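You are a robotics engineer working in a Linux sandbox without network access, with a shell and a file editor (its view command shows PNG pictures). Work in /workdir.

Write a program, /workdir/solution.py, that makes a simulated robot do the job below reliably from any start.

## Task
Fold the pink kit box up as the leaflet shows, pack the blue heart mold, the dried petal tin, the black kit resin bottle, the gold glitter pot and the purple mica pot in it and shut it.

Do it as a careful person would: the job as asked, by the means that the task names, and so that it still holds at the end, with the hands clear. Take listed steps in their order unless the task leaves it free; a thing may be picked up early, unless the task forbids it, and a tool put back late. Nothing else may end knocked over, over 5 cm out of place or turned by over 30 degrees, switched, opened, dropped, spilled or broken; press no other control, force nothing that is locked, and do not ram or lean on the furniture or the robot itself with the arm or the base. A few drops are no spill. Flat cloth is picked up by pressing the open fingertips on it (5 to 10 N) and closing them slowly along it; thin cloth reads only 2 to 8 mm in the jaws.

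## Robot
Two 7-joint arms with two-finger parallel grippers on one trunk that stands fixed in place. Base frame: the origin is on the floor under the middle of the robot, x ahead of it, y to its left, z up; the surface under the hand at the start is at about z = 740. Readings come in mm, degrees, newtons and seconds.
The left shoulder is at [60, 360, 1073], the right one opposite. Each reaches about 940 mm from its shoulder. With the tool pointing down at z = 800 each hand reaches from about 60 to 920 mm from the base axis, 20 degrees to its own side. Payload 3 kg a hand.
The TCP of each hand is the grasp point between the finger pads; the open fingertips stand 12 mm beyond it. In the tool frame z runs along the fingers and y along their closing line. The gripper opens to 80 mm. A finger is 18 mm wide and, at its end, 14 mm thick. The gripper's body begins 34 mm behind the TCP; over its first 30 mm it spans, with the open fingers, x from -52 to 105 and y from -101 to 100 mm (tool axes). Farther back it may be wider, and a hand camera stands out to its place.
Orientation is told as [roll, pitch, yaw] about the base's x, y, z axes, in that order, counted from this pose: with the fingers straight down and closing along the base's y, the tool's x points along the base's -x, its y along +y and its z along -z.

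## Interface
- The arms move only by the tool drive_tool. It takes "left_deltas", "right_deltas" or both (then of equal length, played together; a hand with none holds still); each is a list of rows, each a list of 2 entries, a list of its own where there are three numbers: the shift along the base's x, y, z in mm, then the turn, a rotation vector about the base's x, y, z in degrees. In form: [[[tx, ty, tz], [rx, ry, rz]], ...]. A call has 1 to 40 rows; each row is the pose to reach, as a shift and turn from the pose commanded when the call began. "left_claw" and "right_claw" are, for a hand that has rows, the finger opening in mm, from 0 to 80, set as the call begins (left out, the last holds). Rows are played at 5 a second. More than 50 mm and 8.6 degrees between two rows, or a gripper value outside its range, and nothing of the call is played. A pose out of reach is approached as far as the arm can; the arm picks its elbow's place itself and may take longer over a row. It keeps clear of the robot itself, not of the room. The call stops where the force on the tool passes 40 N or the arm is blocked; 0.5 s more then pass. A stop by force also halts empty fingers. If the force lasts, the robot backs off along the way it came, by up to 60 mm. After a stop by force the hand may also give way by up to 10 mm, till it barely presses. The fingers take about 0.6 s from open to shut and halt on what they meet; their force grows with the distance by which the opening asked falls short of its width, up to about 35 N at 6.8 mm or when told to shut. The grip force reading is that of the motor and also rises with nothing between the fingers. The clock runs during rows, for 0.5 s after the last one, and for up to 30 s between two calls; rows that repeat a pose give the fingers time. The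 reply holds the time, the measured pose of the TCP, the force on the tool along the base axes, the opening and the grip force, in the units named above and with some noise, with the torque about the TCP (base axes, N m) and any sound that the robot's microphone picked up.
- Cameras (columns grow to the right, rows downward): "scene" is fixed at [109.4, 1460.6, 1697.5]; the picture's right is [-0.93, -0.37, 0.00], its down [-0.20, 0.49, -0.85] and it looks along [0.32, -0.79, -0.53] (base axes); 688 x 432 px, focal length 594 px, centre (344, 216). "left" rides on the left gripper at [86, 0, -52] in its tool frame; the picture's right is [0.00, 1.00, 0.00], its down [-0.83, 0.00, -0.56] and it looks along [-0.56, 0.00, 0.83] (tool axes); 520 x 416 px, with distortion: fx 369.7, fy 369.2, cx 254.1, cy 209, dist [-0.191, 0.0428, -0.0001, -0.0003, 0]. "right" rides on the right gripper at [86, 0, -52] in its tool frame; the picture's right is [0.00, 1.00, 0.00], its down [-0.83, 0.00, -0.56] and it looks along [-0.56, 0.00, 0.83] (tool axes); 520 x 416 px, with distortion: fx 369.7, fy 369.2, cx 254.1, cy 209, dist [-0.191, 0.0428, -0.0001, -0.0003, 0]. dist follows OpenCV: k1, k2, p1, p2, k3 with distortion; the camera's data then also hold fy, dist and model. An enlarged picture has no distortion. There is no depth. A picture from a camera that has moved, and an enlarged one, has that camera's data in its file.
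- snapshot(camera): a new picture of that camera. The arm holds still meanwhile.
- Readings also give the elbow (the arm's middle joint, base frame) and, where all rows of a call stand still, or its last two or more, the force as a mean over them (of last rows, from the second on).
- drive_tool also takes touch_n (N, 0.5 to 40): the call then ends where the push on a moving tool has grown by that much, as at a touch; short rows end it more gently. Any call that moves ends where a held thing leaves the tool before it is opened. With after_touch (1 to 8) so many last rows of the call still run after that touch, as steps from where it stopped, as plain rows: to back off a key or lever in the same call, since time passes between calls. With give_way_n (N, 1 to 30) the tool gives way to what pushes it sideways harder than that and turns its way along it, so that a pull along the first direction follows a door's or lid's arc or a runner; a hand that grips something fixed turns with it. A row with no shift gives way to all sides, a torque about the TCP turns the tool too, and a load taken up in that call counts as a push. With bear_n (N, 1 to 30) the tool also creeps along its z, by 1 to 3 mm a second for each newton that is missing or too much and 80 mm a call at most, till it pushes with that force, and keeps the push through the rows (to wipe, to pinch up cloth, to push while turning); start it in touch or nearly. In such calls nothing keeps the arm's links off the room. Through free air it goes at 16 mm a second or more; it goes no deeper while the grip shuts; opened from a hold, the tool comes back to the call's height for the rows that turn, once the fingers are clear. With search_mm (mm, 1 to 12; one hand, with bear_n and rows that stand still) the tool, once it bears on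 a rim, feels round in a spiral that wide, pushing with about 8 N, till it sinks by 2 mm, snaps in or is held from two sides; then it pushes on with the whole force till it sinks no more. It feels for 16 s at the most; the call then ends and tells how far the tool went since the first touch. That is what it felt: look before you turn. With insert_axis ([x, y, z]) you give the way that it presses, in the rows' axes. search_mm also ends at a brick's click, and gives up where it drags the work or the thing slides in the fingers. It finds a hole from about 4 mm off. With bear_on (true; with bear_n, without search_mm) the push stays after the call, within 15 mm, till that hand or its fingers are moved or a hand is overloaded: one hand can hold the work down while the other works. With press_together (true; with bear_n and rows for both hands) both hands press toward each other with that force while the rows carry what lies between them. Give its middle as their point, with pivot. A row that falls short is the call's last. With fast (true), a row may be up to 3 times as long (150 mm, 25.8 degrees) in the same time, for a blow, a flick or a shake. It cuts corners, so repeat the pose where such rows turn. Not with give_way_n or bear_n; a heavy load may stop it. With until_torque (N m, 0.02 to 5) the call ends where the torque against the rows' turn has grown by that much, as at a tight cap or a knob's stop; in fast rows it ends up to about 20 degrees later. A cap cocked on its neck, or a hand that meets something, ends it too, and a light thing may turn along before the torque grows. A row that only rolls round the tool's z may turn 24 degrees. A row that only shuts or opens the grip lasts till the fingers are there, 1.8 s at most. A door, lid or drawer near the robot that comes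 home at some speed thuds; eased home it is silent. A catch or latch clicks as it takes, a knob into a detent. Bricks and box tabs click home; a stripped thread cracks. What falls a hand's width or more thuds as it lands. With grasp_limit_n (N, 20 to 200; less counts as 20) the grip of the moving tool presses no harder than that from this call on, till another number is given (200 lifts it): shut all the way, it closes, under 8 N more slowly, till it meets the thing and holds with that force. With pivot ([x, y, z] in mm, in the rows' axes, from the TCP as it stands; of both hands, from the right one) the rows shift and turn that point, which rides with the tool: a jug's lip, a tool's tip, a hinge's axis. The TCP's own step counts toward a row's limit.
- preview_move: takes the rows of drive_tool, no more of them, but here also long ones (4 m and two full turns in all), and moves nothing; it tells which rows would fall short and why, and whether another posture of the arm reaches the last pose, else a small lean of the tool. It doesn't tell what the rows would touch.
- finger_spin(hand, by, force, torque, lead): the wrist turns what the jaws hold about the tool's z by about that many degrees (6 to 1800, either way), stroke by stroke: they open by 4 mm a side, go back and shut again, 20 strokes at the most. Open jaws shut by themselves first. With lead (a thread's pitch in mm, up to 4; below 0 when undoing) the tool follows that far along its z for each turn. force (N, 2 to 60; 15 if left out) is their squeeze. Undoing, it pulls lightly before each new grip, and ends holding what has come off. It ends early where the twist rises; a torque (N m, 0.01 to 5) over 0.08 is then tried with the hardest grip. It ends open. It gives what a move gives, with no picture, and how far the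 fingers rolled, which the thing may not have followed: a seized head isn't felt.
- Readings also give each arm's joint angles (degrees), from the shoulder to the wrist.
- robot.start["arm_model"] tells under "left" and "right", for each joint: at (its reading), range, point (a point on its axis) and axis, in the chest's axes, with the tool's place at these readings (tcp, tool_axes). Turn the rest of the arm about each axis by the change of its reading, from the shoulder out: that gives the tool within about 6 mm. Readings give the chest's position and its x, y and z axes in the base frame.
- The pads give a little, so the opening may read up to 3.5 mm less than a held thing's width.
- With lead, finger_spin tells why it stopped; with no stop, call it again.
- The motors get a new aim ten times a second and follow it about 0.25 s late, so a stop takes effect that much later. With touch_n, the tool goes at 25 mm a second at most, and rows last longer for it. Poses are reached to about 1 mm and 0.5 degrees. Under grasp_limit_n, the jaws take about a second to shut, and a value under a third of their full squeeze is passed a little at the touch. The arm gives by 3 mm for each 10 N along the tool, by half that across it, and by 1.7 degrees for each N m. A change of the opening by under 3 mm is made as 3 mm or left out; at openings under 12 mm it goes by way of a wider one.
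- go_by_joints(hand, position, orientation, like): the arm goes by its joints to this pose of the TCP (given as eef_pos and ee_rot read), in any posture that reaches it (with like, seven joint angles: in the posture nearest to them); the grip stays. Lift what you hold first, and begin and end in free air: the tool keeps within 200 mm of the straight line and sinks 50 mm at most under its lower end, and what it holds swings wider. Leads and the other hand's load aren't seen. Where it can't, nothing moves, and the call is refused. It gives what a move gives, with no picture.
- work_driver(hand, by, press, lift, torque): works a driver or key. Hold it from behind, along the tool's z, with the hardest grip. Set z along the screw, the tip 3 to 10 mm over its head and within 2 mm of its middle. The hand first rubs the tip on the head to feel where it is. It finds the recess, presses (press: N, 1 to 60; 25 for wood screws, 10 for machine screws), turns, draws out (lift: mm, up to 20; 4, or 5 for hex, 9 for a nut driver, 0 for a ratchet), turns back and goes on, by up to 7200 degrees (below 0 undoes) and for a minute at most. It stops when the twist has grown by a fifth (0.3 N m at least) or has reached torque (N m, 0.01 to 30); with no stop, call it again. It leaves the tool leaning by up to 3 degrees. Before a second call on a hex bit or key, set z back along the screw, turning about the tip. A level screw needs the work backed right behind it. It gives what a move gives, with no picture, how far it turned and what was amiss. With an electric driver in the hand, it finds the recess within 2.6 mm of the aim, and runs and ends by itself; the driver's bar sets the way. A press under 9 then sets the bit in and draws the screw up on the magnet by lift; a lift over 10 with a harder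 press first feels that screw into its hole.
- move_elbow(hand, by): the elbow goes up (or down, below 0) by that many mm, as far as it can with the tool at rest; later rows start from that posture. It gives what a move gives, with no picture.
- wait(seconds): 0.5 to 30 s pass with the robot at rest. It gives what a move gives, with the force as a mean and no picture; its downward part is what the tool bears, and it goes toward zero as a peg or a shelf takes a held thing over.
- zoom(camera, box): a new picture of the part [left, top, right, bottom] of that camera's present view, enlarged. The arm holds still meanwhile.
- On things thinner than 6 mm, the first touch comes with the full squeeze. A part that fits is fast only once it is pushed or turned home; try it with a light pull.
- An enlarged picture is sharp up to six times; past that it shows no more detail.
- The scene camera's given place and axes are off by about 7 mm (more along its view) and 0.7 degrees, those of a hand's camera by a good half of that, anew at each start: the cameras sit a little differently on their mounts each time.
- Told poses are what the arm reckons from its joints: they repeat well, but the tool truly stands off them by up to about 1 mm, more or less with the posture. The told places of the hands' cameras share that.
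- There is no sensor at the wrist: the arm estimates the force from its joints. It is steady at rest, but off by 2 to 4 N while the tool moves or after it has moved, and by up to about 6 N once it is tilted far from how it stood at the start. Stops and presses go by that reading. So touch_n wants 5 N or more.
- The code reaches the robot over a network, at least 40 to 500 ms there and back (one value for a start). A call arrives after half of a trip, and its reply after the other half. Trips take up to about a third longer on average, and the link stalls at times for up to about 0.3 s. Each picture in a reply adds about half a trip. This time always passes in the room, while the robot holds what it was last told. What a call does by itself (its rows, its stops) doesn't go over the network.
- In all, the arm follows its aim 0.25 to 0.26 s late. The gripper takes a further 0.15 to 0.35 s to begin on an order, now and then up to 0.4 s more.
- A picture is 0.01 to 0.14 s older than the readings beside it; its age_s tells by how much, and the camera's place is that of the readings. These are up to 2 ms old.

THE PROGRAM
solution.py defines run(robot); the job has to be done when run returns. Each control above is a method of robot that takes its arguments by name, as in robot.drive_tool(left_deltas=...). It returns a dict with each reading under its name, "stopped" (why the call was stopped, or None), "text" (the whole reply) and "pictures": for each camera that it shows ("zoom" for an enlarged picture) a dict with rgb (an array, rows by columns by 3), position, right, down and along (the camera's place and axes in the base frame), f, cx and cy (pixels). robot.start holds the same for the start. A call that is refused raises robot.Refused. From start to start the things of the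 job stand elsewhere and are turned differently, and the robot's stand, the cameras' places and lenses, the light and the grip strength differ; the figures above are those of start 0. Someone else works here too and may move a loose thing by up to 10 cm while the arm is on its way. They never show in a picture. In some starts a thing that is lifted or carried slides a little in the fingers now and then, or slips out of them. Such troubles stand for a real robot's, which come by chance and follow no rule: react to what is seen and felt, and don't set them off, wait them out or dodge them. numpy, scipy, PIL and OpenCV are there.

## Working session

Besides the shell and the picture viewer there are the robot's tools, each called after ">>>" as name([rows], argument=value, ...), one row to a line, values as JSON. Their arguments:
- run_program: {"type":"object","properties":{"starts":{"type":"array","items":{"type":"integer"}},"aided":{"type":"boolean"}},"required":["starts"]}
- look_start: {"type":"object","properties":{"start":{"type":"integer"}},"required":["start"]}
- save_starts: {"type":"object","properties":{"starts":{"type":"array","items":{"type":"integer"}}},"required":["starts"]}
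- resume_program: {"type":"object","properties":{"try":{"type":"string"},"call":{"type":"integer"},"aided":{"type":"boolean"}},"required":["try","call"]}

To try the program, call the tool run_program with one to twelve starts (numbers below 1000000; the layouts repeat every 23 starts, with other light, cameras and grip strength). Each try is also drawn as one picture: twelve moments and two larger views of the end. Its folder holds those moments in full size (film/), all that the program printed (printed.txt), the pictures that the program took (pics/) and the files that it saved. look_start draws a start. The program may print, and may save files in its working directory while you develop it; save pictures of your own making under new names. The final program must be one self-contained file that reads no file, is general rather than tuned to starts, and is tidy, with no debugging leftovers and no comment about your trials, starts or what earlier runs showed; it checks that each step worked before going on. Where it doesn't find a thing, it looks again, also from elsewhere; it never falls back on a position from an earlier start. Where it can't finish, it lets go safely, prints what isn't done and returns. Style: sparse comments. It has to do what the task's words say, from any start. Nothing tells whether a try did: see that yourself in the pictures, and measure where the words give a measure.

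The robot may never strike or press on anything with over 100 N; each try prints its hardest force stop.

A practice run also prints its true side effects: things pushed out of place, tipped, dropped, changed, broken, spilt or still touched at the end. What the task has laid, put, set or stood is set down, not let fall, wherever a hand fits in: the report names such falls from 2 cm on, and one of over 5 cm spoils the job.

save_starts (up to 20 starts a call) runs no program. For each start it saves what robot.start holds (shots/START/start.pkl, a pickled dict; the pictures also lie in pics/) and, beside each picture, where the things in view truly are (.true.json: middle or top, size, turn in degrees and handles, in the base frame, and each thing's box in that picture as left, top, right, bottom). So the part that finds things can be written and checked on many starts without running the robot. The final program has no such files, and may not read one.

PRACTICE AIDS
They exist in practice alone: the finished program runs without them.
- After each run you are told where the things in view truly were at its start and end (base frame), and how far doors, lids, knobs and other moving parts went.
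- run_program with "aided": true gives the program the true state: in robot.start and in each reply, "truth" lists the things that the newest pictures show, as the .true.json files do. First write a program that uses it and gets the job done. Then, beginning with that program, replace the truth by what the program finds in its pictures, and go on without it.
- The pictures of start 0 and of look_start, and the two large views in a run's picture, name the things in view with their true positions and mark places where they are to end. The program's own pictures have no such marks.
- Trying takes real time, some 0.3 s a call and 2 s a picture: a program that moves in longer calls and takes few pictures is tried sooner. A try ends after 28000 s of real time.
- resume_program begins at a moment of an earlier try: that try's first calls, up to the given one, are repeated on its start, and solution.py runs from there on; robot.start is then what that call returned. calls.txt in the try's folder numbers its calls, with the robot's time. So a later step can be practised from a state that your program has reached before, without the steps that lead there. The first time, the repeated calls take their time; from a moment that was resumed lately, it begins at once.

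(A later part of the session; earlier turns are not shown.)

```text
truly, at the start (base frame, mm): pink kit box middle [624.0, 202.0, 741.0], turned 15.0 degrees; blue heart mold middle [760.0, -177.0, 757.0], turned -88.0 degrees; pink kit box inside top [624.0, 204.0, 743.0], turned 15.0 degrees; dried petal tin middle [631.0, -192.0, 757.0], turned -80.0 degrees; black kit resin bottle middle [745.0, -93.0, 758.0], turned -79.0 degrees; gold glitter pot middle [656.0, -104.0, 759.0], turned -73.0 degrees; purple mica pot middle [572.0, -119.0, 759.0], turned -91.0 degrees; pink kit box left back ear middle [481.0, 281.0, 741.0], turned to 0.0 degrees (shut 90.0, open 0.0); pink kit box left side middle [510.0, 172.0, 741.0], turned to 0.0 degrees (shut 90.0, open 0.0); pink kit box back wall middle [595.0, 312.0, 741.0], turned to -0.0 degrees (shut 90.0, open 0.0); pink kit box left lid wing middle [462.0, 392.0, 741.0], turned to 0.0 degrees (shut 90.0, open 0.0); pink kit box left front ear middle [539.0, 63.0, 741.0], turned to -0.0 degrees (shut 90.0, open 0.0); pink kit box lid middle [567.0, 416.0, 741.0], turned to -0.0 degrees (shut 90.0, open 0.0); kit goods board middle [665.0, -145.0, 744.0], turned -83.0 degrees; pink kit box front wall middle [653.0, 93.0, 741.0], turned to -0.0 degrees (shut 90.0, open 0.0); pink kit box wall top middle [661.0, 64.0, 741.0], turned to -0.0 degrees (shut 90.0, open 0.0)
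truly, at the end (base frame, mm): pink kit box middle [605.0, 82.0, 741.0], turned -9.0 degrees; pink kit box wall top middle [592.0, 0.0, 794.0], turned to 93.3 degrees (shut 90.0, open 0.0); pink kit box front wall middle [592.0, -4.0, 768.0], turned to 89.5 degrees (shut 90.0, open 0.0); pink kit box lid flap middle [593.0, 8.0, 771.0], turned to 87.0 degrees (shut 90.0, open 0.0); pink kit box inner wall middle [593.0, 3.0, 768.0], turned to 86.0 degrees (shut 90.0, open 0.0); pink kit box back wall middle [619.0, 169.0, 768.0], turned to 87.7 degrees (shut 90.0, open 0.0); pink kit box left lid wing middle [522.0, 99.0, 773.0], turned to 95.5 degrees (shut 90.0, open 0.0); pink kit box lid middle [606.0, 89.0, 794.0], turned to 92.7 degrees (shut 90.0, open 0.0); pink kit box left side middle [514.0, 96.0, 768.0], turned to 89.6 degrees (shut 90.0, open 0.0); kit goods board middle [665.0, -145.0, 744.0], turned -83.0 degrees; pink kit box right side middle [696.0, 68.0, 768.0], turned to 89.8 degrees (shut 90.0, open 0.0); kit box leaflet middle [997.0, 186.0, 873.0], turned -97.0 degrees
truly, parts that move: pink kit box left back ear turns from 90 (shut) to 0 (open) degrees: 0 at the start, -72.7 to 171.7 on the way, 89.5 at the end; pink kit box left side turns from 90 (shut) to 0 (open) degrees: 0 at the start, 0 to 159.4 on the way, 89.6 at the end; pink kit box back wall turns from 90 (shut) to 0 (open) degrees: -0 at the start, -0.5 to 90.5 on the way, 87.7 at the end; pink kit box left lid wing turns from 90 (shut) to 0 (open) degrees: 0 at the start, 0 to 172 on the way, 95.5 at the end; pink kit box left front ear turns from 90 (shut) to 0 (open) degrees: -0 at the start, -72.7 to 156.9 on the way, 89.6 at the end; pink kit box lid turns from 90 (shut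) to 0 (open) degrees: -0 at the start, -1 to 92.7 on the way, 92.7 at the end; pink kit box front wall turns from 90 (shut) to 0 (open) degrees: -0 at the start, -0 to 90.5 on the way, 89.5 at the end; pink kit box wall top turns from 90 (shut) to 0 (open) degrees: -0 at the start, -0 to 133.5 on the way, 93.3 at the end

start 123: the program ran to its end; ended at 1025 s after 461 calls; force stops 3, the hardest at 40 N; side effects: dried petal tin was let fall 5 cm into its place; picture: runs/071_start123/film.png
truly, at the start (base frame, mm): pink kit box middle [652.0, 160.0, 741.0], turned -31.0 degrees; blue heart mold middle [786.0, -189.0, 757.0], turned -89.0 degrees; pink kit box inside top [653.0, 162.0, 743.0], turned -31.0 degrees; dried petal tin middle [657.0, -202.0, 757.0], turned -81.0 degrees; black kit resin bottle middle [772.0, -105.0, 758.0], turned -80.0 degrees; gold glitter pot middle [682.0, -114.0, 759.0], turned -74.0 degrees; purple mica pot middle [599.0, -129.0, 759.0], turned -92.0 degrees; pink kit box left side middle [551.0, 222.0, 741.0], turned to 0.0 degrees (shut 90.0, open 0.0); pink kit box back wall middle [711.0, 257.0, 741.0], turned to -0.0 degrees (shut 90.0, open 0.0); pink kit box left back ear middle [610.0, 318.0, 741.0], turned to 0.0 degrees (shut 90.0, open 0.0); pink kit box front wall middle [593.0, 64.0, 741.0], turned to -0.0 degrees (shut 90.0, open 0.0); pink kit box left front ear middle [493.0, 126.0, 741.0], turned to -0.0 degrees (shut 90.0, open 0.0); pink kit box right side middle [753.0, 99.0, 741.0], turned to 0.0 degrees (shut 90.0, open 0.0); pink kit box lid middle [767.0, 349.0, 741.0], turned to 0.0 degrees (shut 90.0, open 0.0); pink kit box left lid wing middle [677.0, 408.0, 741.0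], turned to 0.0 degrees (shut 90.0, open 0.0); pink kit box right back ear middle [812.0, 195.0, 741.0], turned to 0.0 degrees (shut 90.0, open 0.0)
truly, at the end (base frame, mm): pink kit box middle [594.0, 132.0, 741.0], turned -8.0 degrees; black kit resin bottle middle [772.0, -105.0, 758.0], turned -80.0 degrees; pink kit box lid flap middle [584.0, 60.0, 814.0], turned to 92.3 degrees (shut 90.0, open 0.0); pink kit box wall top middle [582.0, 49.0, 794.0], turned to 92.9 degrees (shut 90.0, open 0.0); pink kit box front wall middle [582.0, 46.0, 768.0], turned to 89.5 degrees (shut 90.0, open 0.0); pink kit box left lid wing middle [509.0, 146.0, 796.0], turned to 93.7 degrees (shut 90.0, open 0.0); pink kit box inner wall middle [583.0, 53.0, 768.0], turned to 86.4 degrees (shut 90.0, open 0.0); pink kit box back wall middle [606.0, 219.0, 768.0], turned to 86.4 degrees (shut 90.0, open 0.0); pink kit box lid middle [595.0, 143.0, 815.0], turned to 79.1 degrees (shut 90.0, open 0.0); pink kit box left side middle [503.0, 145.0, 768.0], turned to 89.5 degrees (shut 90.0, open 0.0); pink kit box right lid wing middle [679.0, 122.0, 796.0], turned to 94.8 degrees (shut 90.0, open 0.0); pink kit box right side middle [685.0, 119.0, 768.0], turned to 89.6 degrees (shut 90.0, open 0.0); kit goods board middle [692.0, -156.0, 744.0], turned -84.0 degrees
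truly, parts that move: pink kit box left side turns from 90 (shut) to 0 (open) degrees: 0 at the start, 0 to 160 on the way, 89.5 at the end; pink kit box back wall turns from 90 (shut) to 0 (open) degrees: -0 at the start, -0.2 to 90.5 on the way, 86.4 at the end; pink kit box left back ear turns from 90 (shut) to 0 (open) degrees: 0 at the start, -74.6 to 172 on the way, 89.4 at the end; pink kit box front wall turns from 90 (shut) to 0 (open) degrees: -0 at the start, -0 to 90.5 on the way, 89.5 at the end; pink kit box left front ear turns from 90 (shut) to 0 (open) degrees: -0 at the start, -74.7 to 156.8 on the way, 89.6 at the end; pink kit box right side turns from 90 (shut) to 0 (open) degrees: 0 at the start, 0 to 159.8 on the way, 89.6 at the end; pink kit box lid turns from 90 (shut) to 0 (open) degrees: 0 at the start, -1.1 to 81.6 on the way, 79.1 at the end; pink kit box left lid wing turns from 90 (shut) to 0 (open) degrees: 0 at the start, 0 to 172 on the way, 93.7 at the end
Stopped while shutting the lid: stopped in row 15 (left hand): the force on the tool passed its limit at 40 N (the readings are from after the stop); the commanded pose is now the measured one
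Stopped while shutting the lid: stopped in row 15 (left hand): the force on the tool passed its limit at 40 N (the readings are from after the stop); the commanded pose is now the measured one
Stopped while shutting the lid: stopped in row 15 (left hand): the force on the tool passed its limit at 40 N (the readings are from after the stop); the commanded pose is now the measured one
Not done: packing the dried petal tin
Not done: packing the black kit resin bottle
Not done: shutting the lid, and all that follows it

start 124: the program ran to its end; ended at 870 s after 346 calls; force stops 0; side effects: kit resin was dropped, not set down; black kit resin bottle was let fall 5 cm into its place; picture: runs/071_start124/film.png
truly, at the start (base frame, mm): pink kit box middle [670.0, 193.0, 741.0], turned 31.0 degrees; blue heart mold middle [800.0, -147.0, 757.0], turned -68.0 degrees; pink kit box inside top [669.0, 195.0, 743.0], turned 31.0 degrees; dried petal tin middle [685.0, -206.0, 757.0], turned -60.0 degrees; black kit resin bottle middle [757.0, -74.0, 758.0], turned -59.0 degrees; gold glitter pot middle [677.0, -115.0, 759.0], turned -53.0 degrees; purple mica pot middle [604.0, -159.0, 759.0], turned -71.0 degrees; pink kit box back wall middle [612.0, 291.0, 741.0], turned to -0.0 degrees (shut 90.0, open 0.0); kit goods board middle [700.0, -150.0, 744.0], turned -63.0 degrees; pink kit box right back ear middle [714.0, 350.0, 741.0], turned to 0.0 degrees (shut 90.0, open 0.0); pink kit box right side middle [772.0, 254.0, 741.0], turned to -0.0 degrees (shut 90.0, open 0.0); pink kit box left back ear middle [511.0, 229.0, 741.0], turned to 0.0 degrees (shut 90.0, open 0.0); pink kit box left side middle [569.0, 133.0, 741.0], turned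 to 0.0 degrees (shut 90.0, open 0.0); pink kit box lid middle [557.0, 383.0, 741.0], turned to -0.0 degrees (shut 90.0, open 0.0); pink kit box front wall middle [728.0, 96.0, 741.0], turned to -0.0 degrees (shut 90.0, open 0.0); pink kit box right lid wing middle [648.0, 441.0, 741.0], turned to 0.0 degrees (shut 90.0, open 0.0)
truly, at the end (base frame, mm): pink kit box middle [589.0, 127.0, 741.0], turned -9.0 degrees; black kit resin bottle middle [749.0, -72.0, 758.0], turned -78.0 degrees; pink kit box wall top middle [576.0, 44.0, 794.0], turned to 92.3 degrees (shut 90.0, open 0.0); pink kit box front wall middle [575.0, 41.0, 768.0], turned to 89.5 degrees (shut 90.0, open 0.0); pink kit box lid flap middle [577.0, 52.0, 770.0], turned to 86.6 degrees (shut 90.0, open 0.0); pink kit box inner wall middle [577.0, 48.0, 768.0], turned to 87.0 degrees (shut 90.0, open 0.0); pink kit box back wall middle [602.0, 213.0, 768.0], turned to 87.7 degrees (shut 90.0, open 0.0); pink kit box left lid wing middle [505.0, 144.0, 773.0], turned to 95.2 degrees (shut 90.0, open 0.0); pink kit box lid middle [590.0, 134.0, 793.0], turned to 93.2 degrees (shut 90.0, open 0.0); pink kit box left side middle [498.0, 141.0, 768.0], turned to 89.5 degrees (shut 90.0, open 0.0); pink kit box right side middle [679.0, 113.0, 768.0], turned to 89.5 degrees (shut 90.0, open 0.0); kit goods board middle [700.0, -150.0, 744.0], turned -63.0 degrees
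truly, parts that move: pink kit box back wall turns from 90 (shut) to 0 (open) degrees: -0 at the start, -1.1 to 90.5 on the way, 87.7 at the end; pink kit box right back ear turns from 90 (shut) to 0 (open) degrees: 0 at the start, -72.7 to 170.3 on the way, 89.5 at the end; pink kit box right side turns from 90 (shut) to 0 (open) degrees: -0 at the start, -0 to 159.2 on the way, 89.5 at the end; pink kit box left back ear turns from 90 (shut) to 0 (open) degrees: 0 at the start, -70.6 to 168 on the way, 89.5 at the end; pink kit box left side turns from 90 (shut) to 0 (open) degrees: 0 at the start, 0 to 158.7 on the way, 89.5 at the end; pink kit box lid turns from 90 (shut) to 0 (open) degrees: -0 at the start, -1.1 to 93.2 on the way, 93.2 at the end; pink kit box front wall turns from 90 (shut) to 0 (open) degrees: -0 at the start, -0 to 90.5 on the way, 89.5 at the end; pink kit box right lid wing turns from 90 (shut) to 0 (open) degrees: 0 at the start, 0 to 172 on the way, 96.1 at the end
Not done: packing the black kit resin bottle

start 125: the program ran to its end; ended at 798 s after 351 calls; force stops 0; side effects: none; picture: runs/071_start125/film.png
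truly, at the start (base frame, mm): pink kit box middle [637.0, 213.0, 741.0], turned 0.0 degrees; blue heart mold middle [782.0, -201.0, 757.0], turned -103.0 degrees; pink kit box inside top [637.0, 215.0, 743.0], turned 0.0 degrees; dried petal tin middle [654.0, -182.0, 757.0], turned -95.0 degrees; black kit resin bottle middle [790.0, -116.0, 758.0], turned -94.0 degrees; gold glitter pot middle [701.0, -103.0, 759.0], turned -88.0 degrees; purple mica pot middle [616.0, -97.0, 759.0], turned -106.0 degrees; pink kit box left back ear middle [519.0, 326.0, 741.0], turned to 0.0 degrees (shut 90.0, open 0.0); pink kit box left side middle [519.0, 214.0, 741.0], turned to 0.0 degrees (shut 90.0, open 0.0); pink kit box back wall middle [637.0, 327.0, 741.0], turned to -0.0 degrees (shut 90.0, open 0.0); pink kit box left lid wing middle [530.0, 438.0, 741.0], turned to 0.0 degrees (shut 90.0, open 0.0); pink kit box left front ear middle [519.0, 101.0, 741.0], turned to -0.0 degrees (shut 90.0, open 0.0); pink kit box lid middle [637.0, 435.0, 741.0], turned to 0.0 degrees (shut 90.0, open 0.0); pink kit box front wall middle [637.0, 100.0, 741.0], turned to -0.0 degrees (shut 90.0, open 0.0); pink kit box right back ear middle [755.0, 326.0, 741.0], turned to 0.0 degrees (shut 90.0, open 0.0); pink kit box right side middle [755.0, 213.0, 741.0], turned to 0.0 degrees (shut 90.0, open 0.0)
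truly, at the end (base frame, mm): pink kit box middle [590.0, 127.0, 741.0], turned -9.0 degrees; pink kit box wall top middle [577.0, 45.0, 794.0], turned to 91.5 degrees (shut 90.0, open 0.0); pink kit box front wall middle [576.0, 42.0, 768.0], turned to 89.5 degrees (shut 90.0, open 0.0); pink kit box lid flap middle [578.0, 53.0, 771.0], turned to 86.9 degrees (shut 90.0, open 0.0); pink kit box inner wall middle [577.0, 49.0, 768.0], turned to 87.8 degrees (shut 90.0, open 0.0); pink kit box back wall middle [604.0, 214.0, 768.0], turned to 87.7 degrees (shut 90.0, open 0.0); pink kit box left lid wing middle [506.0, 145.0, 773.0], turned to 94.1 degrees (shut 90.0, open 0.0); pink kit box lid middle [591.0, 134.0, 794.0], turned to 92.9 degrees (shut 90.0, open 0.0); pink kit box left side middle [499.0, 142.0, 768.0], turned to 89.4 degrees (shut 90.0, open 0.0); pink kit box right side middle [681.0, 113.0, 768.0], turned to 89.4 degrees (shut 90.0, open 0.0); kit goods board middle [700.0, -147.0, 744.0], turned -99.0 degrees
truly, parts that move: pink kit box left back ear turns from 90 (shut) to 0 (open) degrees: 0 at the start, -72.8 to 172 on the way, 89.5 at the end; pink kit box left side turns from 90 (shut) to 0 (open) degrees: 0 at the start, 0 to 159.3 on the way, 89.4 at the end; pink kit box back wall turns from 90 (shut) to 0 (open) degrees: -0 at the start, -1 to 90.5 on the way, 87.7 at the end; pink kit box left lid wing turns from 90 (shut) to 0 (open) degrees: 0 at the start, 0 to 172 on the way, 94.1 at the end; pink kit box left front ear turns from 90 (shut) to 0 (open) degrees: -0 at the start, -72.9 to 156.5 on the way, 89.6 at the end; pink kit box lid turns from 90 (shut) to 0 (open) degrees: 0 at the start, -1 to 92.9 on the way, 92.9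 at the end; pink kit box front wall turns from 90 (shut) to 0 (open) degrees: -0 at the start, -0 to 90.5 on the way, 89.5 at the end; pink kit box right back ear turns from 90 (shut) to 0 (open) degrees: 0 at the start, -70.8 to 170.3 on the way, 89.5 at the end

start 126: the program ran to its end; ended at 938 s after 399 calls; force stops 0; side effects: none; picture: runs/071_start126/film.png
truly, at the start (base frame, mm): pink kit box middle [636.0, 217.0, 741.0], turned 12.0 degrees; blue heart mold middle [779.0, -188.0, 757.0], turned -93.0 degrees; pink kit box inside top [636.0, 219.0, 743.0], turned 12.0 degrees; dried petal tin middle [649.0, -194.0, 757.0], turned -85.0 degrees; black kit resin bottle middle [771.0, -103.0, 758.0], turned -84.0 degrees; gold glitter pot middle [681.0, -107.0, 759.0], turned -78.0 degrees; purple mica pot middle [596.0, -117.0, 759.0], turned -96.0 degrees; pink kit box left back ear middle [497.0, 302.0, 741.0], turned to 0.0 degrees (shut 90.0, open 0.0); pink kit box left side middle [520.0, 192.0, 741.0], turned to 0.0 degrees (shut 90.0, open 0.0); pink kit box back wall middle [612.0, 328.0, 741.0], turned to -0.0 degrees (shut 90.0, open 0.0); pink kit box left lid wing middle [483.0, 414.0, 741.0], turned to 0.0 degrees (shut 90.0, open 0.0); pink kit box lid middle [589.0, 433.0, 741.0], turned to 0.0 degrees (shut 90.0, open 0.0); pink kit box left front ear middle [544.0, 82.0, 741.0], turned to -0.0 degrees (shut 90.0, open 0.0); pink kit box front wall middle [660.0, 106.0, 741.0], turned to -0.0 degrees (shut 90.0, open 0.0); pink kit box right back ear middle [728.0, 352.0, 741.0], turned to 0.0 degrees (shut 90.0, open 0.0); pink kit box right side middle [752.0, 242.0, 741.0], turned to 0.0 degrees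 (shut 90.0, open 0.0)
truly, at the end (base frame, mm): pink kit box middle [590.0, 122.0, 741.0], turned -9.0 degrees; pink kit box wall top middle [577.0, 40.0, 794.0], turned to 91.5 degrees (shut 90.0, open 0.0); pink kit box front wall middle [577.0, 36.0, 768.0], turned to 89.5 degrees (shut 90.0, open 0.0); pink kit box lid flap middle [579.0, 48.0, 771.0], turned to 87.1 degrees (shut 90.0, open 0.0); pink kit box inner wall middle [578.0, 43.0, 768.0], turned to 87.8 degrees (shut 90.0, open 0.0); pink kit box back wall middle [604.0, 209.0, 768.0], turned to 87.7 degrees (shut 90.0, open 0.0); pink kit box left lid wing middle [507.0, 139.0, 773.0], turned to 94.8 degrees (shut 90.0, open 0.0); pink kit box lid middle [592.0, 129.0, 794.0], turned to 92.7 degrees (shut 90.0, open 0.0); pink kit box left side middle [500.0, 136.0, 768.0], turned to 89.4 degrees (shut 90.0, open 0.0); pink kit box right side middle [681.0, 108.0, 768.0], turned to 89.4 degrees (shut 90.0, open 0.0); kit goods board middle [688.0, -149.0, 744.0], turned -88.0 degrees
truly, parts that move: pink kit box left back ear turns from 90 (shut) to 0 (open) degrees: 0 at the start, -70.6 to 172 on the way, 89.5 at the end; pink kit box left side turns from 90 (shut) to 0 (open) degrees: 0 at the start, 0 to 158.7 on the way, 89.4 at the end; pink kit box back wall turns from 90 (shut) to 0 (open) degrees: -0 at the start, -0.3 to 90.5 on the way, 87.7 at the end; pink kit box left lid wing turns from 90 (shut) to 0 (open) degrees: 0 at the start, 0 to 172 on the way, 94.8 at the end; pink kit box lid turns from 90 (shut) to 0 (open) degrees: 0 at the start, -1.2 to 92.7 on the way, 92.7 at the end; pink kit box left front ear turns from 90 (shut) to 0 (open) degrees: -0 at the start, -70.6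 to 157 on the way, 89.6 at the end; pink kit box front wall turns from 90 (shut) to 0 (open) degrees: -0 at the start, -0 to 90.6 on the way, 89.5 at the end; pink kit box right back ear turns from 90 (shut) to 0 (open) degrees: 0 at the start, -73.9 to 169.8 on the way, 89.5 at the end
Not done: packing the dried petal tin

start 127: the program ran to its end; ended at 843 s after 397 calls; force stops 0; side effects: kit resin was dropped, not set down; kit glitter was dropped, not set down; black kit resin bottle was let fall 6 cm into its place; gold glitter pot was let fall 6 cm into its place; picture: runs/071_start127/film.png
truly, at the start (base frame, mm): pink kit box middle [617.0, 198.0, 741.0], turned -15.0 degrees; blue heart mold middle [748.0, -191.0, 757.0], turned -96.0 degrees; pink kit box inside top [618.0, 200.0, 743.0], turned -15.0 degrees; dried petal tin middle [618.0, -190.0, 757.0], turned -88.0 degrees; black kit resin bottle middle [744.0, -106.0, 758.0], turned -87.0 degrees; gold glitter pot middle [654.0, -105.0, 759.0], turned -81.0 degrees; purple mica pot middle [569.0, -110.0, 759.0], turned -99.0 degrees; kit goods board middle [659.0, -147.0, 744.0], turned -91.0 degrees; pink kit box back wall middle [647.0, 308.0, 741.0], turned to -0.0 degrees (shut 90.0, open 0.0); pink kit box left back ear middle [533.0, 337.0, 741.0], turned to 0.0 degrees (shut 90.0, open 0.0); pink kit box left side middle [503.0, 229.0, 741.0], turned to -0.0 degrees (shut 90.0, open 0.0); pink kit box lid middle [675.0, 412.0, 741.0], turned to 0.0 degrees (shut 90.0, open 0.0); pink kit box right back ear middle [761.0, 276.0, 741.0], turned to 0.0 degrees (shut 90.0, open 0.0); pink kit box left lid wing middle [572.0, 443.0, 741.0], turned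 to 0.0 degrees (shut 90.0, open 0.0); pink kit box right side middle [732.0, 168.0, 741.0], turned to 0.0 degrees (shut 90.0, open 0.0); pink kit box front wall middle [588.0, 89.0, 741.0], turned to -0.0 degrees (shut 90.0, open 0.0)
truly, at the end (base frame, mm): black kit resin bottle middle [669.0, -38.0, 759.0], turned 89.0 degrees; pink kit box wall top middle [578.0, 40.0, 794.0], turned to 91.4 degrees (shut 90.0, open 0.0); pink kit box lid flap middle [579.0, 48.0, 773.0], turned to 87.5 degrees (shut 90.0, open 0.0); pink kit box front wall middle [577.0, 37.0, 768.0], turned to 89.5 degrees (shut 90.0, open 0.0); pink kit box inner wall middle [578.0, 44.0, 768.0], turned to 87.8 degrees (shut 90.0, open 0.0); pink kit box back wall middle [602.0, 209.0, 768.0], turned to 87.6 degrees (shut 90.0, open 0.0); pink kit box left lid wing middle [504.0, 139.0, 774.0], turned to 89.1 degrees (shut 90.0, open 0.0); pink kit box left side middle [499.0, 136.0, 768.0], turned to 89.4 degrees (shut 90.0, open 0.0); pink kit box lid middle [591.0, 130.0, 795.0], turned to 92.2 degrees (shut 90.0, open 0.0); kit goods board middle [659.0, -147.0, 744.0], turned -91.0 degrees; pink kit box right lid wing middle [674.0, 114.0, 774.0], turned to 95.0 degrees (shut 90.0, open 0.0); pink kit box right side middle [680.0, 109.0, 768.0], turned to 89.4 degrees (shut 90.0, open 0.0)
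truly, parts that move: pink kit box back wall turns from 90 (shut) to 0 (open) degrees: -0 at the start, -0.3 to 90.5 on the way, 87.6 at the end; pink kit box left back ear turns from 90 (shut) to 0 (open) degrees: 0 at the start, -73.8 to 172 on the way, 89.5 at the end; pink kit box left side turns from 90 (shut) to 0 (open) degrees: -0 at the start, -0 to 159.5 on the way, 89.4 at the end; pink kit box lid turns from 90 (shut) to 0 (open) degrees: 0 at the start, -1 to 92.2 on the way, 92.2 at the end; pink kit box right back ear turns from 90 (shut) to 0 (open) degrees: 0 at the start, -70.5 to 171.1 on the way, 89.5 at the end; pink kit box left lid wing turns from 90 (shut) to 0 (open) degrees: 0 at the start, 0 to 172 on the way, 89.1 at the end; pink kit box right side turns from 90 (shut) to 0 (open) degrees: 0 at the start, 0 to 158.6 on the way, 89.4 at the end; pink kit box front wall turns from 90 (shut) to 0 (open) degrees: -0 at the start, -0 to 90.5 on the way, 89.5 at the end
Not done: packing the black kit resin bottle
Not done: packing the gold glitter pot
```

```bash
cd /workdir; for s in 116 117 120; do echo "== $s"; awk '/DROP/{f=1} f' runs/071_start$s/out.txt | sed -e 's/ box [0-9].*//' -e 's/ cpu[0-9]*$//' | grep -v "look \(glitter\|mica\|heart\|petal\|resin\):\[[0-9, -]*\]e[01]\.[0-9]\(/-\?[0-9]\)\?$" | cut -c1-200 | head -42; done
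```

```text
== 116
#198 DROP blue heart mold from [ 86. -98.] to [133. -91.  13.] tilt 10
The blue heart mold slipped out of the fingers.
#202 t493 into  WT=83(true 90) IW=96(true 89)
#204 search heart:[722, -24, 748]e4.7/4 S1T10 petal:[646, -185, 748]e2.1/0 resin:[772, -102, 748]e1.6/-1 glitter:[682, -102, 748]e2.1 mica:[598, -106, 748]e1.8
#212 t512 box WT=83(true 90) IW=96(true 89)
#215 t519 into  WT=83(true 90) IW=96(true 89)
#219 search heart:[726, -26, 748]e3.8/4 S1T10 petal:[646, -186, 748]e1.6/0 resin:[772, -104, 748]e0.5/0 glitter:[682, -104, 748]e0.7 mica:[599, -107, 748]e2.0
#221   look heart:[727, -21, 740]e1.8/1 S1T10
#223   look heart:[728, -22, 740]e1.7/0 S1T10
#233 t557 into heart:in[30, -31]e4.5/1 S1T0 WT=83(true 90) IW=96(true 89)
#235   look petal:[646, -185, 748]e2.0/0
#244 DROP dried petal tin from [32. 38.] to [41. 36. 12.] tilt 180
The dried petal tin slipped out of the fingers.
#248 t582 into heart:in[31, -31]e3.8/1 S1T0 WT=83(true 90) IW=96(true 89)
#258 search heart:in[31, -31]e3.8/1 S1T0 petal:- resin:[770, -102, 748]e2.9/0 glitter:[682, -102, 748]e1.6 mica:[598, -105, 748]e2.2
#260 t604 into heart:in[30, -31]e3.7/0 S1T0 WT=83(true 90) IW=96(true 89)
#270 search heart:in[30, -31]e3.7/0 S1T0 petal:- resin:[772, -103, 748]e1.1/-1 glitter:[682, -102, 748]e1.6 mica:[598, -106, 748]e1.8
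#272 t627 into heart:in[31, -31]e3.9/-1 S1T0 WT=83(true 90) IW=96(true 89)
#282 search heart:in[31, -31]e3.9/-1 S1T0 petal:- resin:[770, -102, 748]e2.1/-1 glitter:[682, -103, 748]e1.1 mica:[598, -107, 748]e1.5
#284 t650 into heart:in[30, -31]e4.8/1 S1T0 WT=83(true 90) IW=96(true 89)
#294 search heart:in[30, -31]e4.8/1 S1T0 petal:- resin:[772, -103, 748]e1.1/-2 glitter:[683, -103, 748]e1.4 mica:[599, -106, 748]e2.1
#296 t672 into heart:in[30, -31]e4.5/0 S1T0 WT=83(true 90) IW=96(true 89)
#306 search heart:in[30, -31]e4.5/0 S1T0 petal:- resin:[772, -100, 748]e3.5/3 glitter:[684, -102, 748]e2.9 mica:[598, -105, 748]e2.5
#308 t695 into heart:in[30, -31]e4.6/1 S1T0 WT=83(true 90) IW=96(true 89)
#312   look resin:[770, -103, 748]e2.7/0
#322 t722 into heart:in[31, -31]e3.6/1 S1T0 resin:in[-33, 5]e2.2/0 WT=83(true 90) IW=96(true 89)
#336 t751 into heart:in[31, -31]e4.0/-1 S1T0 resin:in[-32, 5]e2.2/0 glitter:in[-36, 50]e1.1 WT=83(true 90) IW=96(true 89)
#350 t779 into heart:in[31, -31]e3.8/1 S1T0 resin:in[-32, 5]e2.2/0 glitter:in[-36, -40]e88.3 mica:in[-35, 49]e90.7 WT=83(true 90) IW=96(true 89)
#360 search heart:in[31, -31]e3.8/1 S1T0 petal:- resin:in[-32, 5]e2.2/0 glitter:in[-36, -40]e88.3 mica:in[-35, 49]e90.7
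#362 t802 into heart:in[30, -31]e3.5/0 S1T0 resin:in[-33, 5]e2.1/0 glitter:in[-37, -39]e88.1 mica:in[-36, 49]e90.3 WT=83(true 90) IW=96(true 89)
#372 search heart:in[30, -31]e3.5/0 S1T0 petal:- resin:in[-33, 5]e2.1/0 glitter:in[-37, -39]e88.1 mica:in[-36, 49]e90.3
#374 t825 into heart:in[31, -31]e4.5/-1 S1T0 resin:in[-32, 5]e2.4/0 glitter:in[-36, -40]e88.1 mica:in[-35, 50]e91.4 WT=83(true 90) IW=96(true 89)
#384 search heart:in[31, -31]e4.5/-1 S1T0 petal:- resin:in[-32, 5]e2.4/0 glitter:in[-36, -40]e88.1 mica:in[-35, 50]e91.4
#386 t848 into heart:in[31, -31]e4.2/-1 S1T0 resin:in[-32, 5]e2.1/0 glitter:in[-36, -39]e88.0 mica:in[-35, 50]e91.0 WT=83(true 90) IW=96(true 89)
#389 t852 pot WT=83(true 90) IW=96(true 89) FL=51
#407 gap -0.5 {'BW': 87.7, 'FL': 87.0}
Not done: packing the dried petal tin
== 117
#201 DROP blue heart mold from [ 33. -31.] to [ 29. -53.  27.] tilt 90
The blue heart mold slipped out of the fingers.
#205 t589 into heart:in[28, -52]e2.0/-2 S2T90 WT=83(true 90) IW=96(true 89)
#207   look heart:in[29, -53]e1.5/0 S2T90
#209   look heart:in[28, -54]e2.2/0 S2T90
#223 t630 into heart:in[28, -52]e1.9/12 S2T90 petal:in[32, 37]e1.5/-1 WT=83(true 90) IW=96(true 89)
#225   look resin:[782, -111, 748]e2.5/0
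#227   look resin:[780, -111, 748]e3.5/-1
#237 t663 into heart:in[28, -52]e1.8/8 S2T90 petal:in[32, 37]e1.6/0 resin:in[-33, 3]e0.7/1 WT=83(true 90) IW=96(true 89)
#251 t697 into heart:in[28, -52]e2.0/6 S2T90 petal:in[32, 37]e1.5/0 resin:in[-33, 3]e1.1/-1 glitter:in[-36, 48]e1.5 WT=83(true 90) IW=96(true 89)
#262 DROP purple mica pot from [-26. -64.] to [ -14. -131.   19.] tilt 180
The purple mica pot slipped out of the fingers.
#266 t728 into heart:in[28, -52]e2.1/6 S2T90 petal:in[32, 37]e1.8/0 resin:in[-33, 3]e1.1/-1 glitter:in[-35, 48]e1.2 WT=83(true 90) IW=96(true 89)
#268 search heart:in[28, -52]e2.1/6 S2T90 petal:in[32, 37]e1.8/0 resin:in[-33, 3]e1.1/-1 glitter:in[-35, 48]e1.2 mica:[578, -46, 748]e1.5 S1T180
#270   look mica:[576, -44, 748]e1.6 S1T180
#272   look mica:[577, -46, 748]e1.8 S1T180
#282 t767 into heart:in[37, -53]e1.3/5 S2T90 petal:in[32, 37]e1.9/0 resin:in[-33, 3]e1.2/-1 glitter:in[-35, 48]e1.4 mica:in[-38, -40]e1.8 S1T180 WT=83(true 90) IW=96(true 89)
#284   look heart:in[38, -54]e1.2/5 S2T90
#286   look heart:in[37, -54]e1.9/6 S2T90
   #288 !! pick:1099<pack:1134 stopped in row 2 (right hand): the force on the tool passed its limit at 45 N (the readings are from after the stop); the commanded pose is now the measured one
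Stopped while packing the blue heart mold: stopped in row 2 (right hand): the force on the tool passed its limit at 45 N (the readings are from after the stop); the commanded pose is now the measured 
#292 t785 into heart:in[37, -49]e1.2/6 S2T90 petal:in[31, 40]e1.5/0 resin:in[-33, 5]e0.3/0 glitter:in[-36, 50]e0.6 mica:in[-37, -40]e0.9 S1T180 WT=83(true 95) IW=96(true 84)
#294   look heart:in[38, -51]e1.4/7 S2T90
#296   look heart:in[37, -51]e1.7/8 S2T90
#301 t801 into heart:in[37, -46]e2.3/9 S2T90 petal:in[32, 40]e1.1/0 resin:in[-33, 5]e1.4/1 glitter:in[-36, 50]e1.5 mica:in[-38, -38]e2.3 S1T180 WT=83(true 95) IW=96(true 84)
#303   look heart:in[38, -48]e1.4/9 S2T90
#305   look heart:in[38, -48]e2.0/10 S2T90
#310 t817 into heart:in[37, -46]e1.6/9 S2T90 petal:in[32, 39]e1.7/0 resin:in[-33, 5]e1.5/0 glitter:in[-36, 50]e0.6 mica:in[-38, -38]e2.5 S1T180 WT=83(true 95) IW=96(true 84)
#312   look heart:in[38, -48]e1.3/10 S2T90
#314   look heart:in[38, -49]e2.4/10 S2T90
#320 t836 into heart:in[37, -47]e1.2/8 S2T90 petal:in[32, 40]e1.3/1 resin:in[-33, 4]e1.4/0 glitter:in[-35, 51]e1.1 mica:in[-38, -39]e1.4 S1T180 WT=83(true 95) IW=96(true 84)
#323 t841 pot WT=83(true 95) IW=96(true 84) FL=45(true 51)
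#342 gap -0.5 {'BW': 87.6, 'FL': 87.2}
Not done: packing the blue heart mold
== 120
#198 DROP blue heart mold from [ 70. -69.] to [124. -85.  13.] tilt 10
The blue heart mold slipped out of the fingers.
#202 t515 into  WT=83(true 92) IW=96(true 87)
#204 search heart:[716, -20, 748]e5.0/5 S1T10 petal:[672, -205, 748]e1.4/1 resin:[760, -84, 748]e0.5/1 glitter:[676, -113, 748]e1.8 mica:[599, -148, 748]e2.0
#212 t535 box WT=83(true 92) IW=96(true 87) FL=115(true 50)
#215 t543 into  WT=83(true 92) IW=96(true 87) FL=115(true 50)
#219 search heart:[718, -22, 748]e5.7/1 S1T10 petal:[671, -206, 748]e0.5/1 resin:[760, -85, 748]e1.1/-1 glitter:[674, -114, 748]e1.0 mica:[600, -148, 748]e2.5
#221   look heart:[722, -16, 740]e2.3/4 S1T10
#223   look heart:[722, -19, 740]e2.7/0 S1T10
#233 t585 into heart:in[31, -30]e2.7/1 S1T0 WT=83(true 92) IW=96(true 87) FL=115(true 50)
#247 t616 into heart:in[32, -30]e2.7/1 S1T0 petal:in[32, 38]e0.5/0 WT=83(true 92) IW=96(true 87) FL=115(true 50)
#258 DROP black kit resin bottle from [ 29. -49.] to [ 63. -60.  49.] tilt 64
The black kit resin bottle slipped out of the fingers.
#262 t640 into heart:in[31, -29]e2.5/4 S1T0 petal:in[32, 38]e0.4/0 resin:in[60, -59]e3.0/38 S0T64 WT=83(true 92) IW=96(true 87) FL=115(true 50)
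#264   look resin:[709, 59, 748]e66.2/38 S0T64
#266   look resin:[702, 59, 748]e58.7/34 S0T64
#273 t660 into heart:in[33, -29]e1.9/0 S1T0 petal:in[32, 38]e0.5/0 WT=83(true 92) IW=96(true 87) FL=115(true 50)
#275 search heart:in[33, -29]e1.9/0 S1T0 petal:in[32, 38]e0.5/0 resin:[469, -236, 748]e344.2/37 S0T64 glitter:[674, -114, 748]e0.7 mica:[598, -148, 748]e1.5
#277   look resin:-
#279 t676 into heart:in[32, -29]e1.9/2 S1T0 petal:in[32, 38]e0.2/0 resin:in[60, -59]e2.9/38 S0T64 WT=83(true 92) IW=96(true 87) FL=115(true 50)
#281   look resin:[694, 60, 748]e51.3/-38 S0T64
#283   look resin:[684, 69, 748]e41.6/-42 S0T64
#285   look glitter:[677, -114, 748]e2.1
#297 t712 into heart:in[31, -29]e2.5/0 S1T0 petal:in[32, 38]e0.8/0 glitter:in[-34, 47]e1.3 WT=83(true 92) IW=96(true 87) FL=115(true 50)
#311 t743 into heart:in[31, -23]e4.1/2 S1T0 petal:in[32, 38]e0.3/0 glitter:in[-35, -41]e88.3 mica:in[-34, 47]e89.0 WT=83(true 92) IW=96(true 87) FL=115(true 50)
#313   look resin:in[71, -57]e10.9/24 S0T52
#315   look resin:in[82, -51]e23.0/24 S0T52
   #316 !! pick:1098<pack:1134 stopped in row 3 (right hand): the force on the tool passed its limit at 42 N (the readings are from after the stop); the commanded pose is now the measured one
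Stopped while packing the black kit resin bottle: stopped in row 3 (right hand): the force on the tool passed its limit at 42 N (the readings are from after the stop); the commanded pose is now the me
#320 t758 into heart:in[31, -19]e2.0/2 S1T0 petal:in[32, 38]e0.5/1 resin:in[51, -62]e2.2/2 glitter:in[-35, -41]e88.6 mica:in[-34, 48]e89.0 WT=83(true 94) IW=96(true 85) FL=115(true 50)
#322   look resin:in[51, -62]e1.2/1
#324   look resin:in[50, -63]e1.5/0
#329 t772 into heart:in[32, -18]e1.3/1 S1T0 petal:in[32, 38]e0.2/1 resin:in[51, -61]e2.7/2 glitter:in[-35, -41]e88.4 mica:in[-34, 48]e89.7 WT=83(true 94) IW=96(true 85) FL=115(true 50)
#331   look resin:in[51, -62]e0.8/1
#333   look resin:in[50, -63]e1.6/0
#338 t787 into heart:in[31, -18]e1.3/1 S1T0 petal:in[32, 38]e0.2/1 resin:in[51, -61]e2.0/2 glitter:in[-35, -41]e88.1 mica:in[-34, 48]e89.5 WT=83(true 94) IW=96(true 85) FL=115(true 50)
#340   look resin:in[51, -63]e0.6/1
#342   look resin:in[50, -63]e1.4/0
#347 t803 into heart:in[32, -18]e1.6/1 S1T0 petal:in[32, 38]e0.4/1 resin:in[51, -61]e2.5/2 glitter:in[-35, -41]e88.2 mica:in[-34, 48]e89.8 WT=83(true 94) IW=96(true 85) FL=115(true 50)
#350 t807 pot WT=83(true 94) IW=96(true 85) FL=112(true 50)
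#369 gap 4.0 {'BW': 87.3, 'LID': 88.0, 'FL': 90.5}
#376 gap 4.0 {'BW': 87.3, 'LID': 88.0, 'FL': 90.5}
```

```bash
cd /workdir; for s in 123 124 126 127; do echo "== $s"; awk '/DROP/{f=1} f' runs/071_start$s/out.txt | sed -e 's/ box [0-9].*//' -e 's/ cpu[0-9]*$//' -e 's/ WT=.*//' | grep -v "look \(glitter\|mica\|heart\|petal\|resin\):\[[0-9, -]*\]e[01]\.[0-9]\(/-\?[0-9]\)\?$" | grep -v slipped | cut -c1-170 | head -30; done
```

```text
== 123
#213 DROP dried petal tin from [32. 38.] to [52. 21. 34.] tilt 90
#217 t540 into heart:in[33, -26]e2.2/2
#227 search heart:in[33, -26]e2.2/2 petal:- resin:[770, -104, 748]e2.5/1 glitter:[682, -114, 748]e0.0 mica:[599, -129, 748]e0.0
#235 t575 box
#238 t583 into heart:in[33, -26]e2.2/0 resin:in[81, 26]e265.5/-30
#248 search heart:in[33, -26]e2.2/0 petal:- resin:in[81, 26]e265.5/-30 glitter:[683, -114, 748]e1.1 mica:[599, -129, 748]e0.0
#250 t607 into heart:in[33, -26]e2.4/0 resin:in[83, 27]e266.1/-31
#260 search heart:in[33, -26]e2.4/0 petal:- resin:in[83, 27]e266.1/-31 glitter:[682, -116, 748]e1.6 mica:[599, -130, 748]e0.5
#262 t631 into heart:in[33, -26]e2.4/-1 resin:in[82, 26]e265.9/-31
#272 search heart:in[33, -26]e2.4/-1 petal:- resin:in[82, 26]e265.9/-31 glitter:[683, -115, 748]e1.4 mica:[600, -130, 748]e1.4
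#274 t654 into heart:in[33, -26]e2.5/0 resin:in[82, 27]e265.8/-33
#284 search heart:in[33, -26]e2.5/0 petal:- resin:in[82, 27]e265.8/-33 glitter:[684, -113, 748]e1.8 mica:[600, -128, 748]e1.8
#286 t676 into heart:in[33, -26]e2.1/0 resin:in[82, 28]e266.4/-36
#288   look resin:-
#290 t683 into heart:in[33, -26]e2.3/0 resin:in[82, 26]e265.8/-32
#292   look resin:-
#294 t690 into heart:in[33, -26]e2.4/0 resin:in[82, 27]e265.7/-31
#296   look resin:-
#298 t697 into heart:in[33, -26]e2.3/0 resin:in[82, 26]e265.3/-33
#300   look resin:-
#302 t704 into heart:in[33, -26]e2.4/0 resin:in[82, 28]e266.8/-36
#304   look resin:-
#306 t711 into heart:in[32, -25]e2.9/0 resin:in[82, 27]e266.3/-36
#308   look resin:-
#310 t718 into heart:in[32, -26]e2.2/0 resin:in[81, 26]e265.8/-31
#324 t747 into heart:in[33, -26]e2.5/0 resin:in[84, 28]e266.3/-37 glitter:in[-34, 50]e0.4
#335 DROP purple mica pot from [-29. -60.] to [ -34. -201.   11.] tilt 0
#339 t773 into heart:in[33, -26]e2.5/-1 resin:in[83, 27]e265.8/-30 glitter:in[-34, 50]e0.1
#341 search heart:in[33, -26]e2.5/-1 petal:- resin:in[83, 27]e265.8/-30 glitter:in[-34, 50]e0.1 mica:[527, -66, 748]e3.6
#355 t808 into heart:in[33, -26]e2.4/0 resin:in[83, 28]e266.4/-37 glitter:in[-36, -41]e91.1 mica:in[-34, 51]e93.1
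== 124
#198 DROP blue heart mold from [ 54. -50.] to [136. -79.  14.] tilt 169
#202 t546 into 
#204 search heart:[730, -16, 748]e4.5/2 S1T169 petal:[686, -207, 748]e1.1/1 resin:[763, -86, 748]e1.8/0 glitter:[678, -116, 748]e1.1 mica:[606, -160, 748]e1.8
#212 t567 box
#215 t576 into 
#219 search heart:[732, -18, 748]e6.0/2 S1T169 petal:[685, -208, 748]e1.5/1 resin:[763, -88, 748]e2.7/0 glitter:[678, -116, 748]e1.8 mica:[605, -160, 748]e1.4
#221   look heart:[730, -14, 748]e3.2/1 S1T169
#223   look heart:[736, -12, 740]e3.5/5 S1T169
#233 t616 into heart:in[33, -33]e1.5/0 S1T180
#247 t648 into heart:in[33, -33]e2.0/0 S1T180 petal:in[33, 38]e1.2/0
#249   look resin:[764, -87, 748]e2.1/0
#251   look resin:[763, -88, 748]e2.7/0
#257 DROP black kit resin bottle from [ 139. -134.] to [ 189. -172.   18.] tilt 0
#261 t672 into heart:in[34, -33]e1.4/0 S1T180 petal:in[33, 39]e0.5/0 resin:in[-50, -90]e251.9/-17
#263   look resin:-
#265 t680 into heart:in[33, -32]e1.9/0 S1T180 petal:in[33, 39]e0.6/1
#267 search heart:in[33, -32]e1.9/0 S1T180 petal:in[33, 39]e0.6/1 resin:[645, -421, 740]e364.4/-12 glitter:[677, -116, 748]e1.5 mica:[606, -160, 748]e1.6
#269   look resin:[591, -475, 740]e432.5/31
#271   look resin:-
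#274 t704 into heart:in[33, -33]e1.5/0 S1T180 petal:in[33, 39]e1.0/1 resin:in[63, 39]e244.9/-23
#276   look resin:in[46, 43]e258.2/-24
#278   look resin:-
#281 t721 into heart:in[34, -33]e1.7/0 S1T180 petal:in[33, 38]e1.1/0 resin:in[63, 40]e246.3/-20
#283   look resin:in[75, 36]e237.3/-25
#285   look resin:in[74, 15]e219.4/-21
#299 t762 into heart:in[34, -33]e1.1/0 S1T180 petal:in[33, 39]e0.9/0 resin:in[63, 38]e244.6/-22 glitter:in[-34, 46]e2.3
#313 t794 into heart:in[33, -33]e1.6/2 S1T180 petal:in[33, 39]e0.6/1 resin:in[17, -89]e190.2/-26 glitter:in[-34, 46]e2.0 mica:in[-34, -42]e1.8
#315   look resin:-
#317 t802 into heart:in[34, -33]e1.1/0 S1T180 petal:in[33, 39]e0.7/0 resin:in[-58, -83]e262.1/-16 glitter:in[-34, 46]e2.2 mica:in[-34, -42]e1.6
#319   look resin:-
== 126
#222 DROP dried petal tin from [ 41. -17.] to [ 53. -83.  65.] tilt 0
#226 t579 into heart:in[32, -28]e1.9/0
#236 search heart:in[32, -28]e1.9/0 petal:- resin:[766, -105, 748]e4.9/0 glitter:[679, -108, 748]e2.2 mica:[595, -118, 748]e1.1
#244 t615 box
#247 t622 into heart:in[31, -28]e3.4/1 resin:in[-50, -89]e288.1/-10
#257 search heart:in[31, -28]e3.4/1 petal:- resin:in[-50, -89]e288.1/-10 glitter:[680, -108, 748]e1.1 mica:[595, -118, 748]e1.4
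#259 t648 into heart:in[31, -28]e3.6/1
#269 search heart:in[31, -28]e3.6/1 petal:- resin:[768, -104, 748]e2.9/-1 glitter:[680, -110, 748]e2.9 mica:[596, -118, 748]e0.7
#271 t673 into heart:in[31, -28]e3.6/1
#281 search heart:in[31, -28]e3.6/1 petal:- resin:[770, -104, 748]e2.1/-2 glitter:[680, -107, 748]e0.5 mica:[597, -116, 748]e1.4
#283 t697 into heart:in[32, -28]e3.1/1
#293 search heart:in[32, -28]e3.1/1 petal:- resin:[768, -103, 748]e3.5/3 glitter:[680, -106, 748]e1.6 mica:[594, -116, 748]e2.5
#295 t721 into heart:in[32, -28]e2.9/-1
#297   look resin:[768, -103, 748]e3.5/0
#299   look resin:[766, -104, 748]e4.5/0
#309 t750 into heart:in[33, -29]e2.2/2 petal:in[-12, -43]e6.8/-1 S1T21 resin:in[-32, 3]e1.7/0
#311   look glitter:[679, -107, 748]e2.0
#313   look glitter:[678, -108, 748]e2.5
#320 DROP gold glitter pot from [  1. -13.] to [ 33. -50.  32.] tilt 0
#324 t777 into petal:in[-24, -38]e6.3/0 S1T17 resin:in[-33, 4]e1.1/0 glitter:in[30, -50]e3.1
#326   look glitter:in[32, -51]e1.7
#328   look glitter:in[31, -51]e2.2 S1T0
#338 t808 into heart:in[33, -29]e2.3/-1 petal:in[-24, -38]e7.0/0 S1T17 resin:in[-33, 4]e2.3/0 glitter:in[-36, 48]e0.3
#342   look mica:[594, -116, 748]e2.1
#352 t840 into heart:in[32, -28]e2.4/0 petal:in[-23, -38]e6.5/0 S1T17 resin:in[-33, 4]e1.3/0 glitter:in[23, 31]e61.1 S1T0 mica:in[-36, 47]e62.3
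#354   look petal:in[-20, -39]e2.5/2 S1T17
#356   look petal:in[-25, -43]e9.1/8 S1T17
#361 t856 into heart:in[33, -28]e2.0/-1 petal:in[-25, -36]e6.3/-2 S1T16 resin:in[-34, 6]e2.9/-1 glitter:in[23, 31]e60.6 S1T0 mica:in[-36, 47]e63.1
#363   look petal:in[-21, -37]e2.2/1 S1T16
#365   look petal:-
== 127
#235 DROP black kit resin bottle from [ 30. -56.] to [  79. -122.   20.] tilt 102
#239 t546 into heart:in[33, -27]e2.6/2 petal:in[32, 38]e0.3/0
#243 search heart:in[33, -27]e2.6/2 petal:in[32, 38]e0.3/0 resin:[468, -232, 748]e275.2/-3 S0T102 glitter:[654, -106, 748]e1.1 mica:[570, -111, 748]e1.4
#245   look resin:-
#247 t564 into heart:in[34, -27]e2.8/1 petal:in[32, 38]e0.7/0
#249 search heart:in[34, -27]e2.8/1 petal:in[32, 38]e0.7/0 resin:[468, -233, 748]e275.5/-4 S0T102 glitter:[654, -106, 748]e1.1 mica:[570, -110, 748]e1.1
#251   look resin:-
#253 t578 into heart:in[33, -27]e2.7/1 petal:in[32, 37]e0.4/-1
#257 search heart:in[33, -27]e2.7/1 petal:in[32, 37]e0.4/-1 resin:[668, -44, 748]e0.7/43 S2T102 glitter:[656, -104, 748]e1.6 mica:[571, -110, 748]e2.1
#265 t600 box
#268 t607 into heart:in[33, -27]e2.6/-1 petal:in[32, 37]e0.3/0
#270 search heart:in[33, -27]e2.6/-1 petal:in[32, 37]e0.3/0 resin:[669, -43, 748]e1.0/-45 S2T102 glitter:[656, -104, 748]e2.5 mica:[572, -110, 748]e2.5
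#272   look resin:[669, -46, 748]e2.5/-44 S1T102
#274   look resin:-
#277 t622 into heart:in[33, -27]e2.3/2 petal:in[32, 37]e0.3/0 resin:in[51, 31]e198.1/-11 S0T102
#279   look resin:in[43, 10]e180.2/-8 S0T102
#281   look resin:-
#284 t636 into heart:in[33, -27]e2.0/2 petal:in[32, 37]e0.1/0
#293 t649 into heart:in[34, -27]e2.2/2 petal:in[32, 37]e0.2/0
#295 search heart:in[34, -27]e2.2/2 petal:in[32, 37]e0.2/0 resin:[659, -47, 767]e13.3/38 S2T100 glitter:[656, -104, 748]e1.6 mica:[572, -110, 748]e2.5
#306 DROP gold glitter pot from [ -4. -15.] to [-68. -30.  14.] tilt 180
#310 t678 into heart:in[34, -27]e2.3/1 petal:in[32, 37]e0.4/0 glitter:in[-65, -28]e3.8 S1T180
#312   look glitter:-
#314 t684 into heart:in[35, -28]e1.4/1 petal:in[32, 37]e0.3/0 glitter:in[-65, -29]e3.1 S1T180
#316   look glitter:-
#318 t690 into heart:in[35, -28]e1.7/1 petal:in[32, 37]e0.1/0 glitter:in[-65, -29]e3.2 S1T180
#320   look glitter:-
#322 t696 into heart:in[35, -28]e1.8/1 petal:in[32, 37]e0.2/0 glitter:in[-66, -28]e3.2 S1T180
#324   look glitter:-
#326 t703 into heart:in[34, -27]e2.1/1 petal:in[32, 37]e0.1/0 glitter:in[-66, -28]e2.2 S1T180
```

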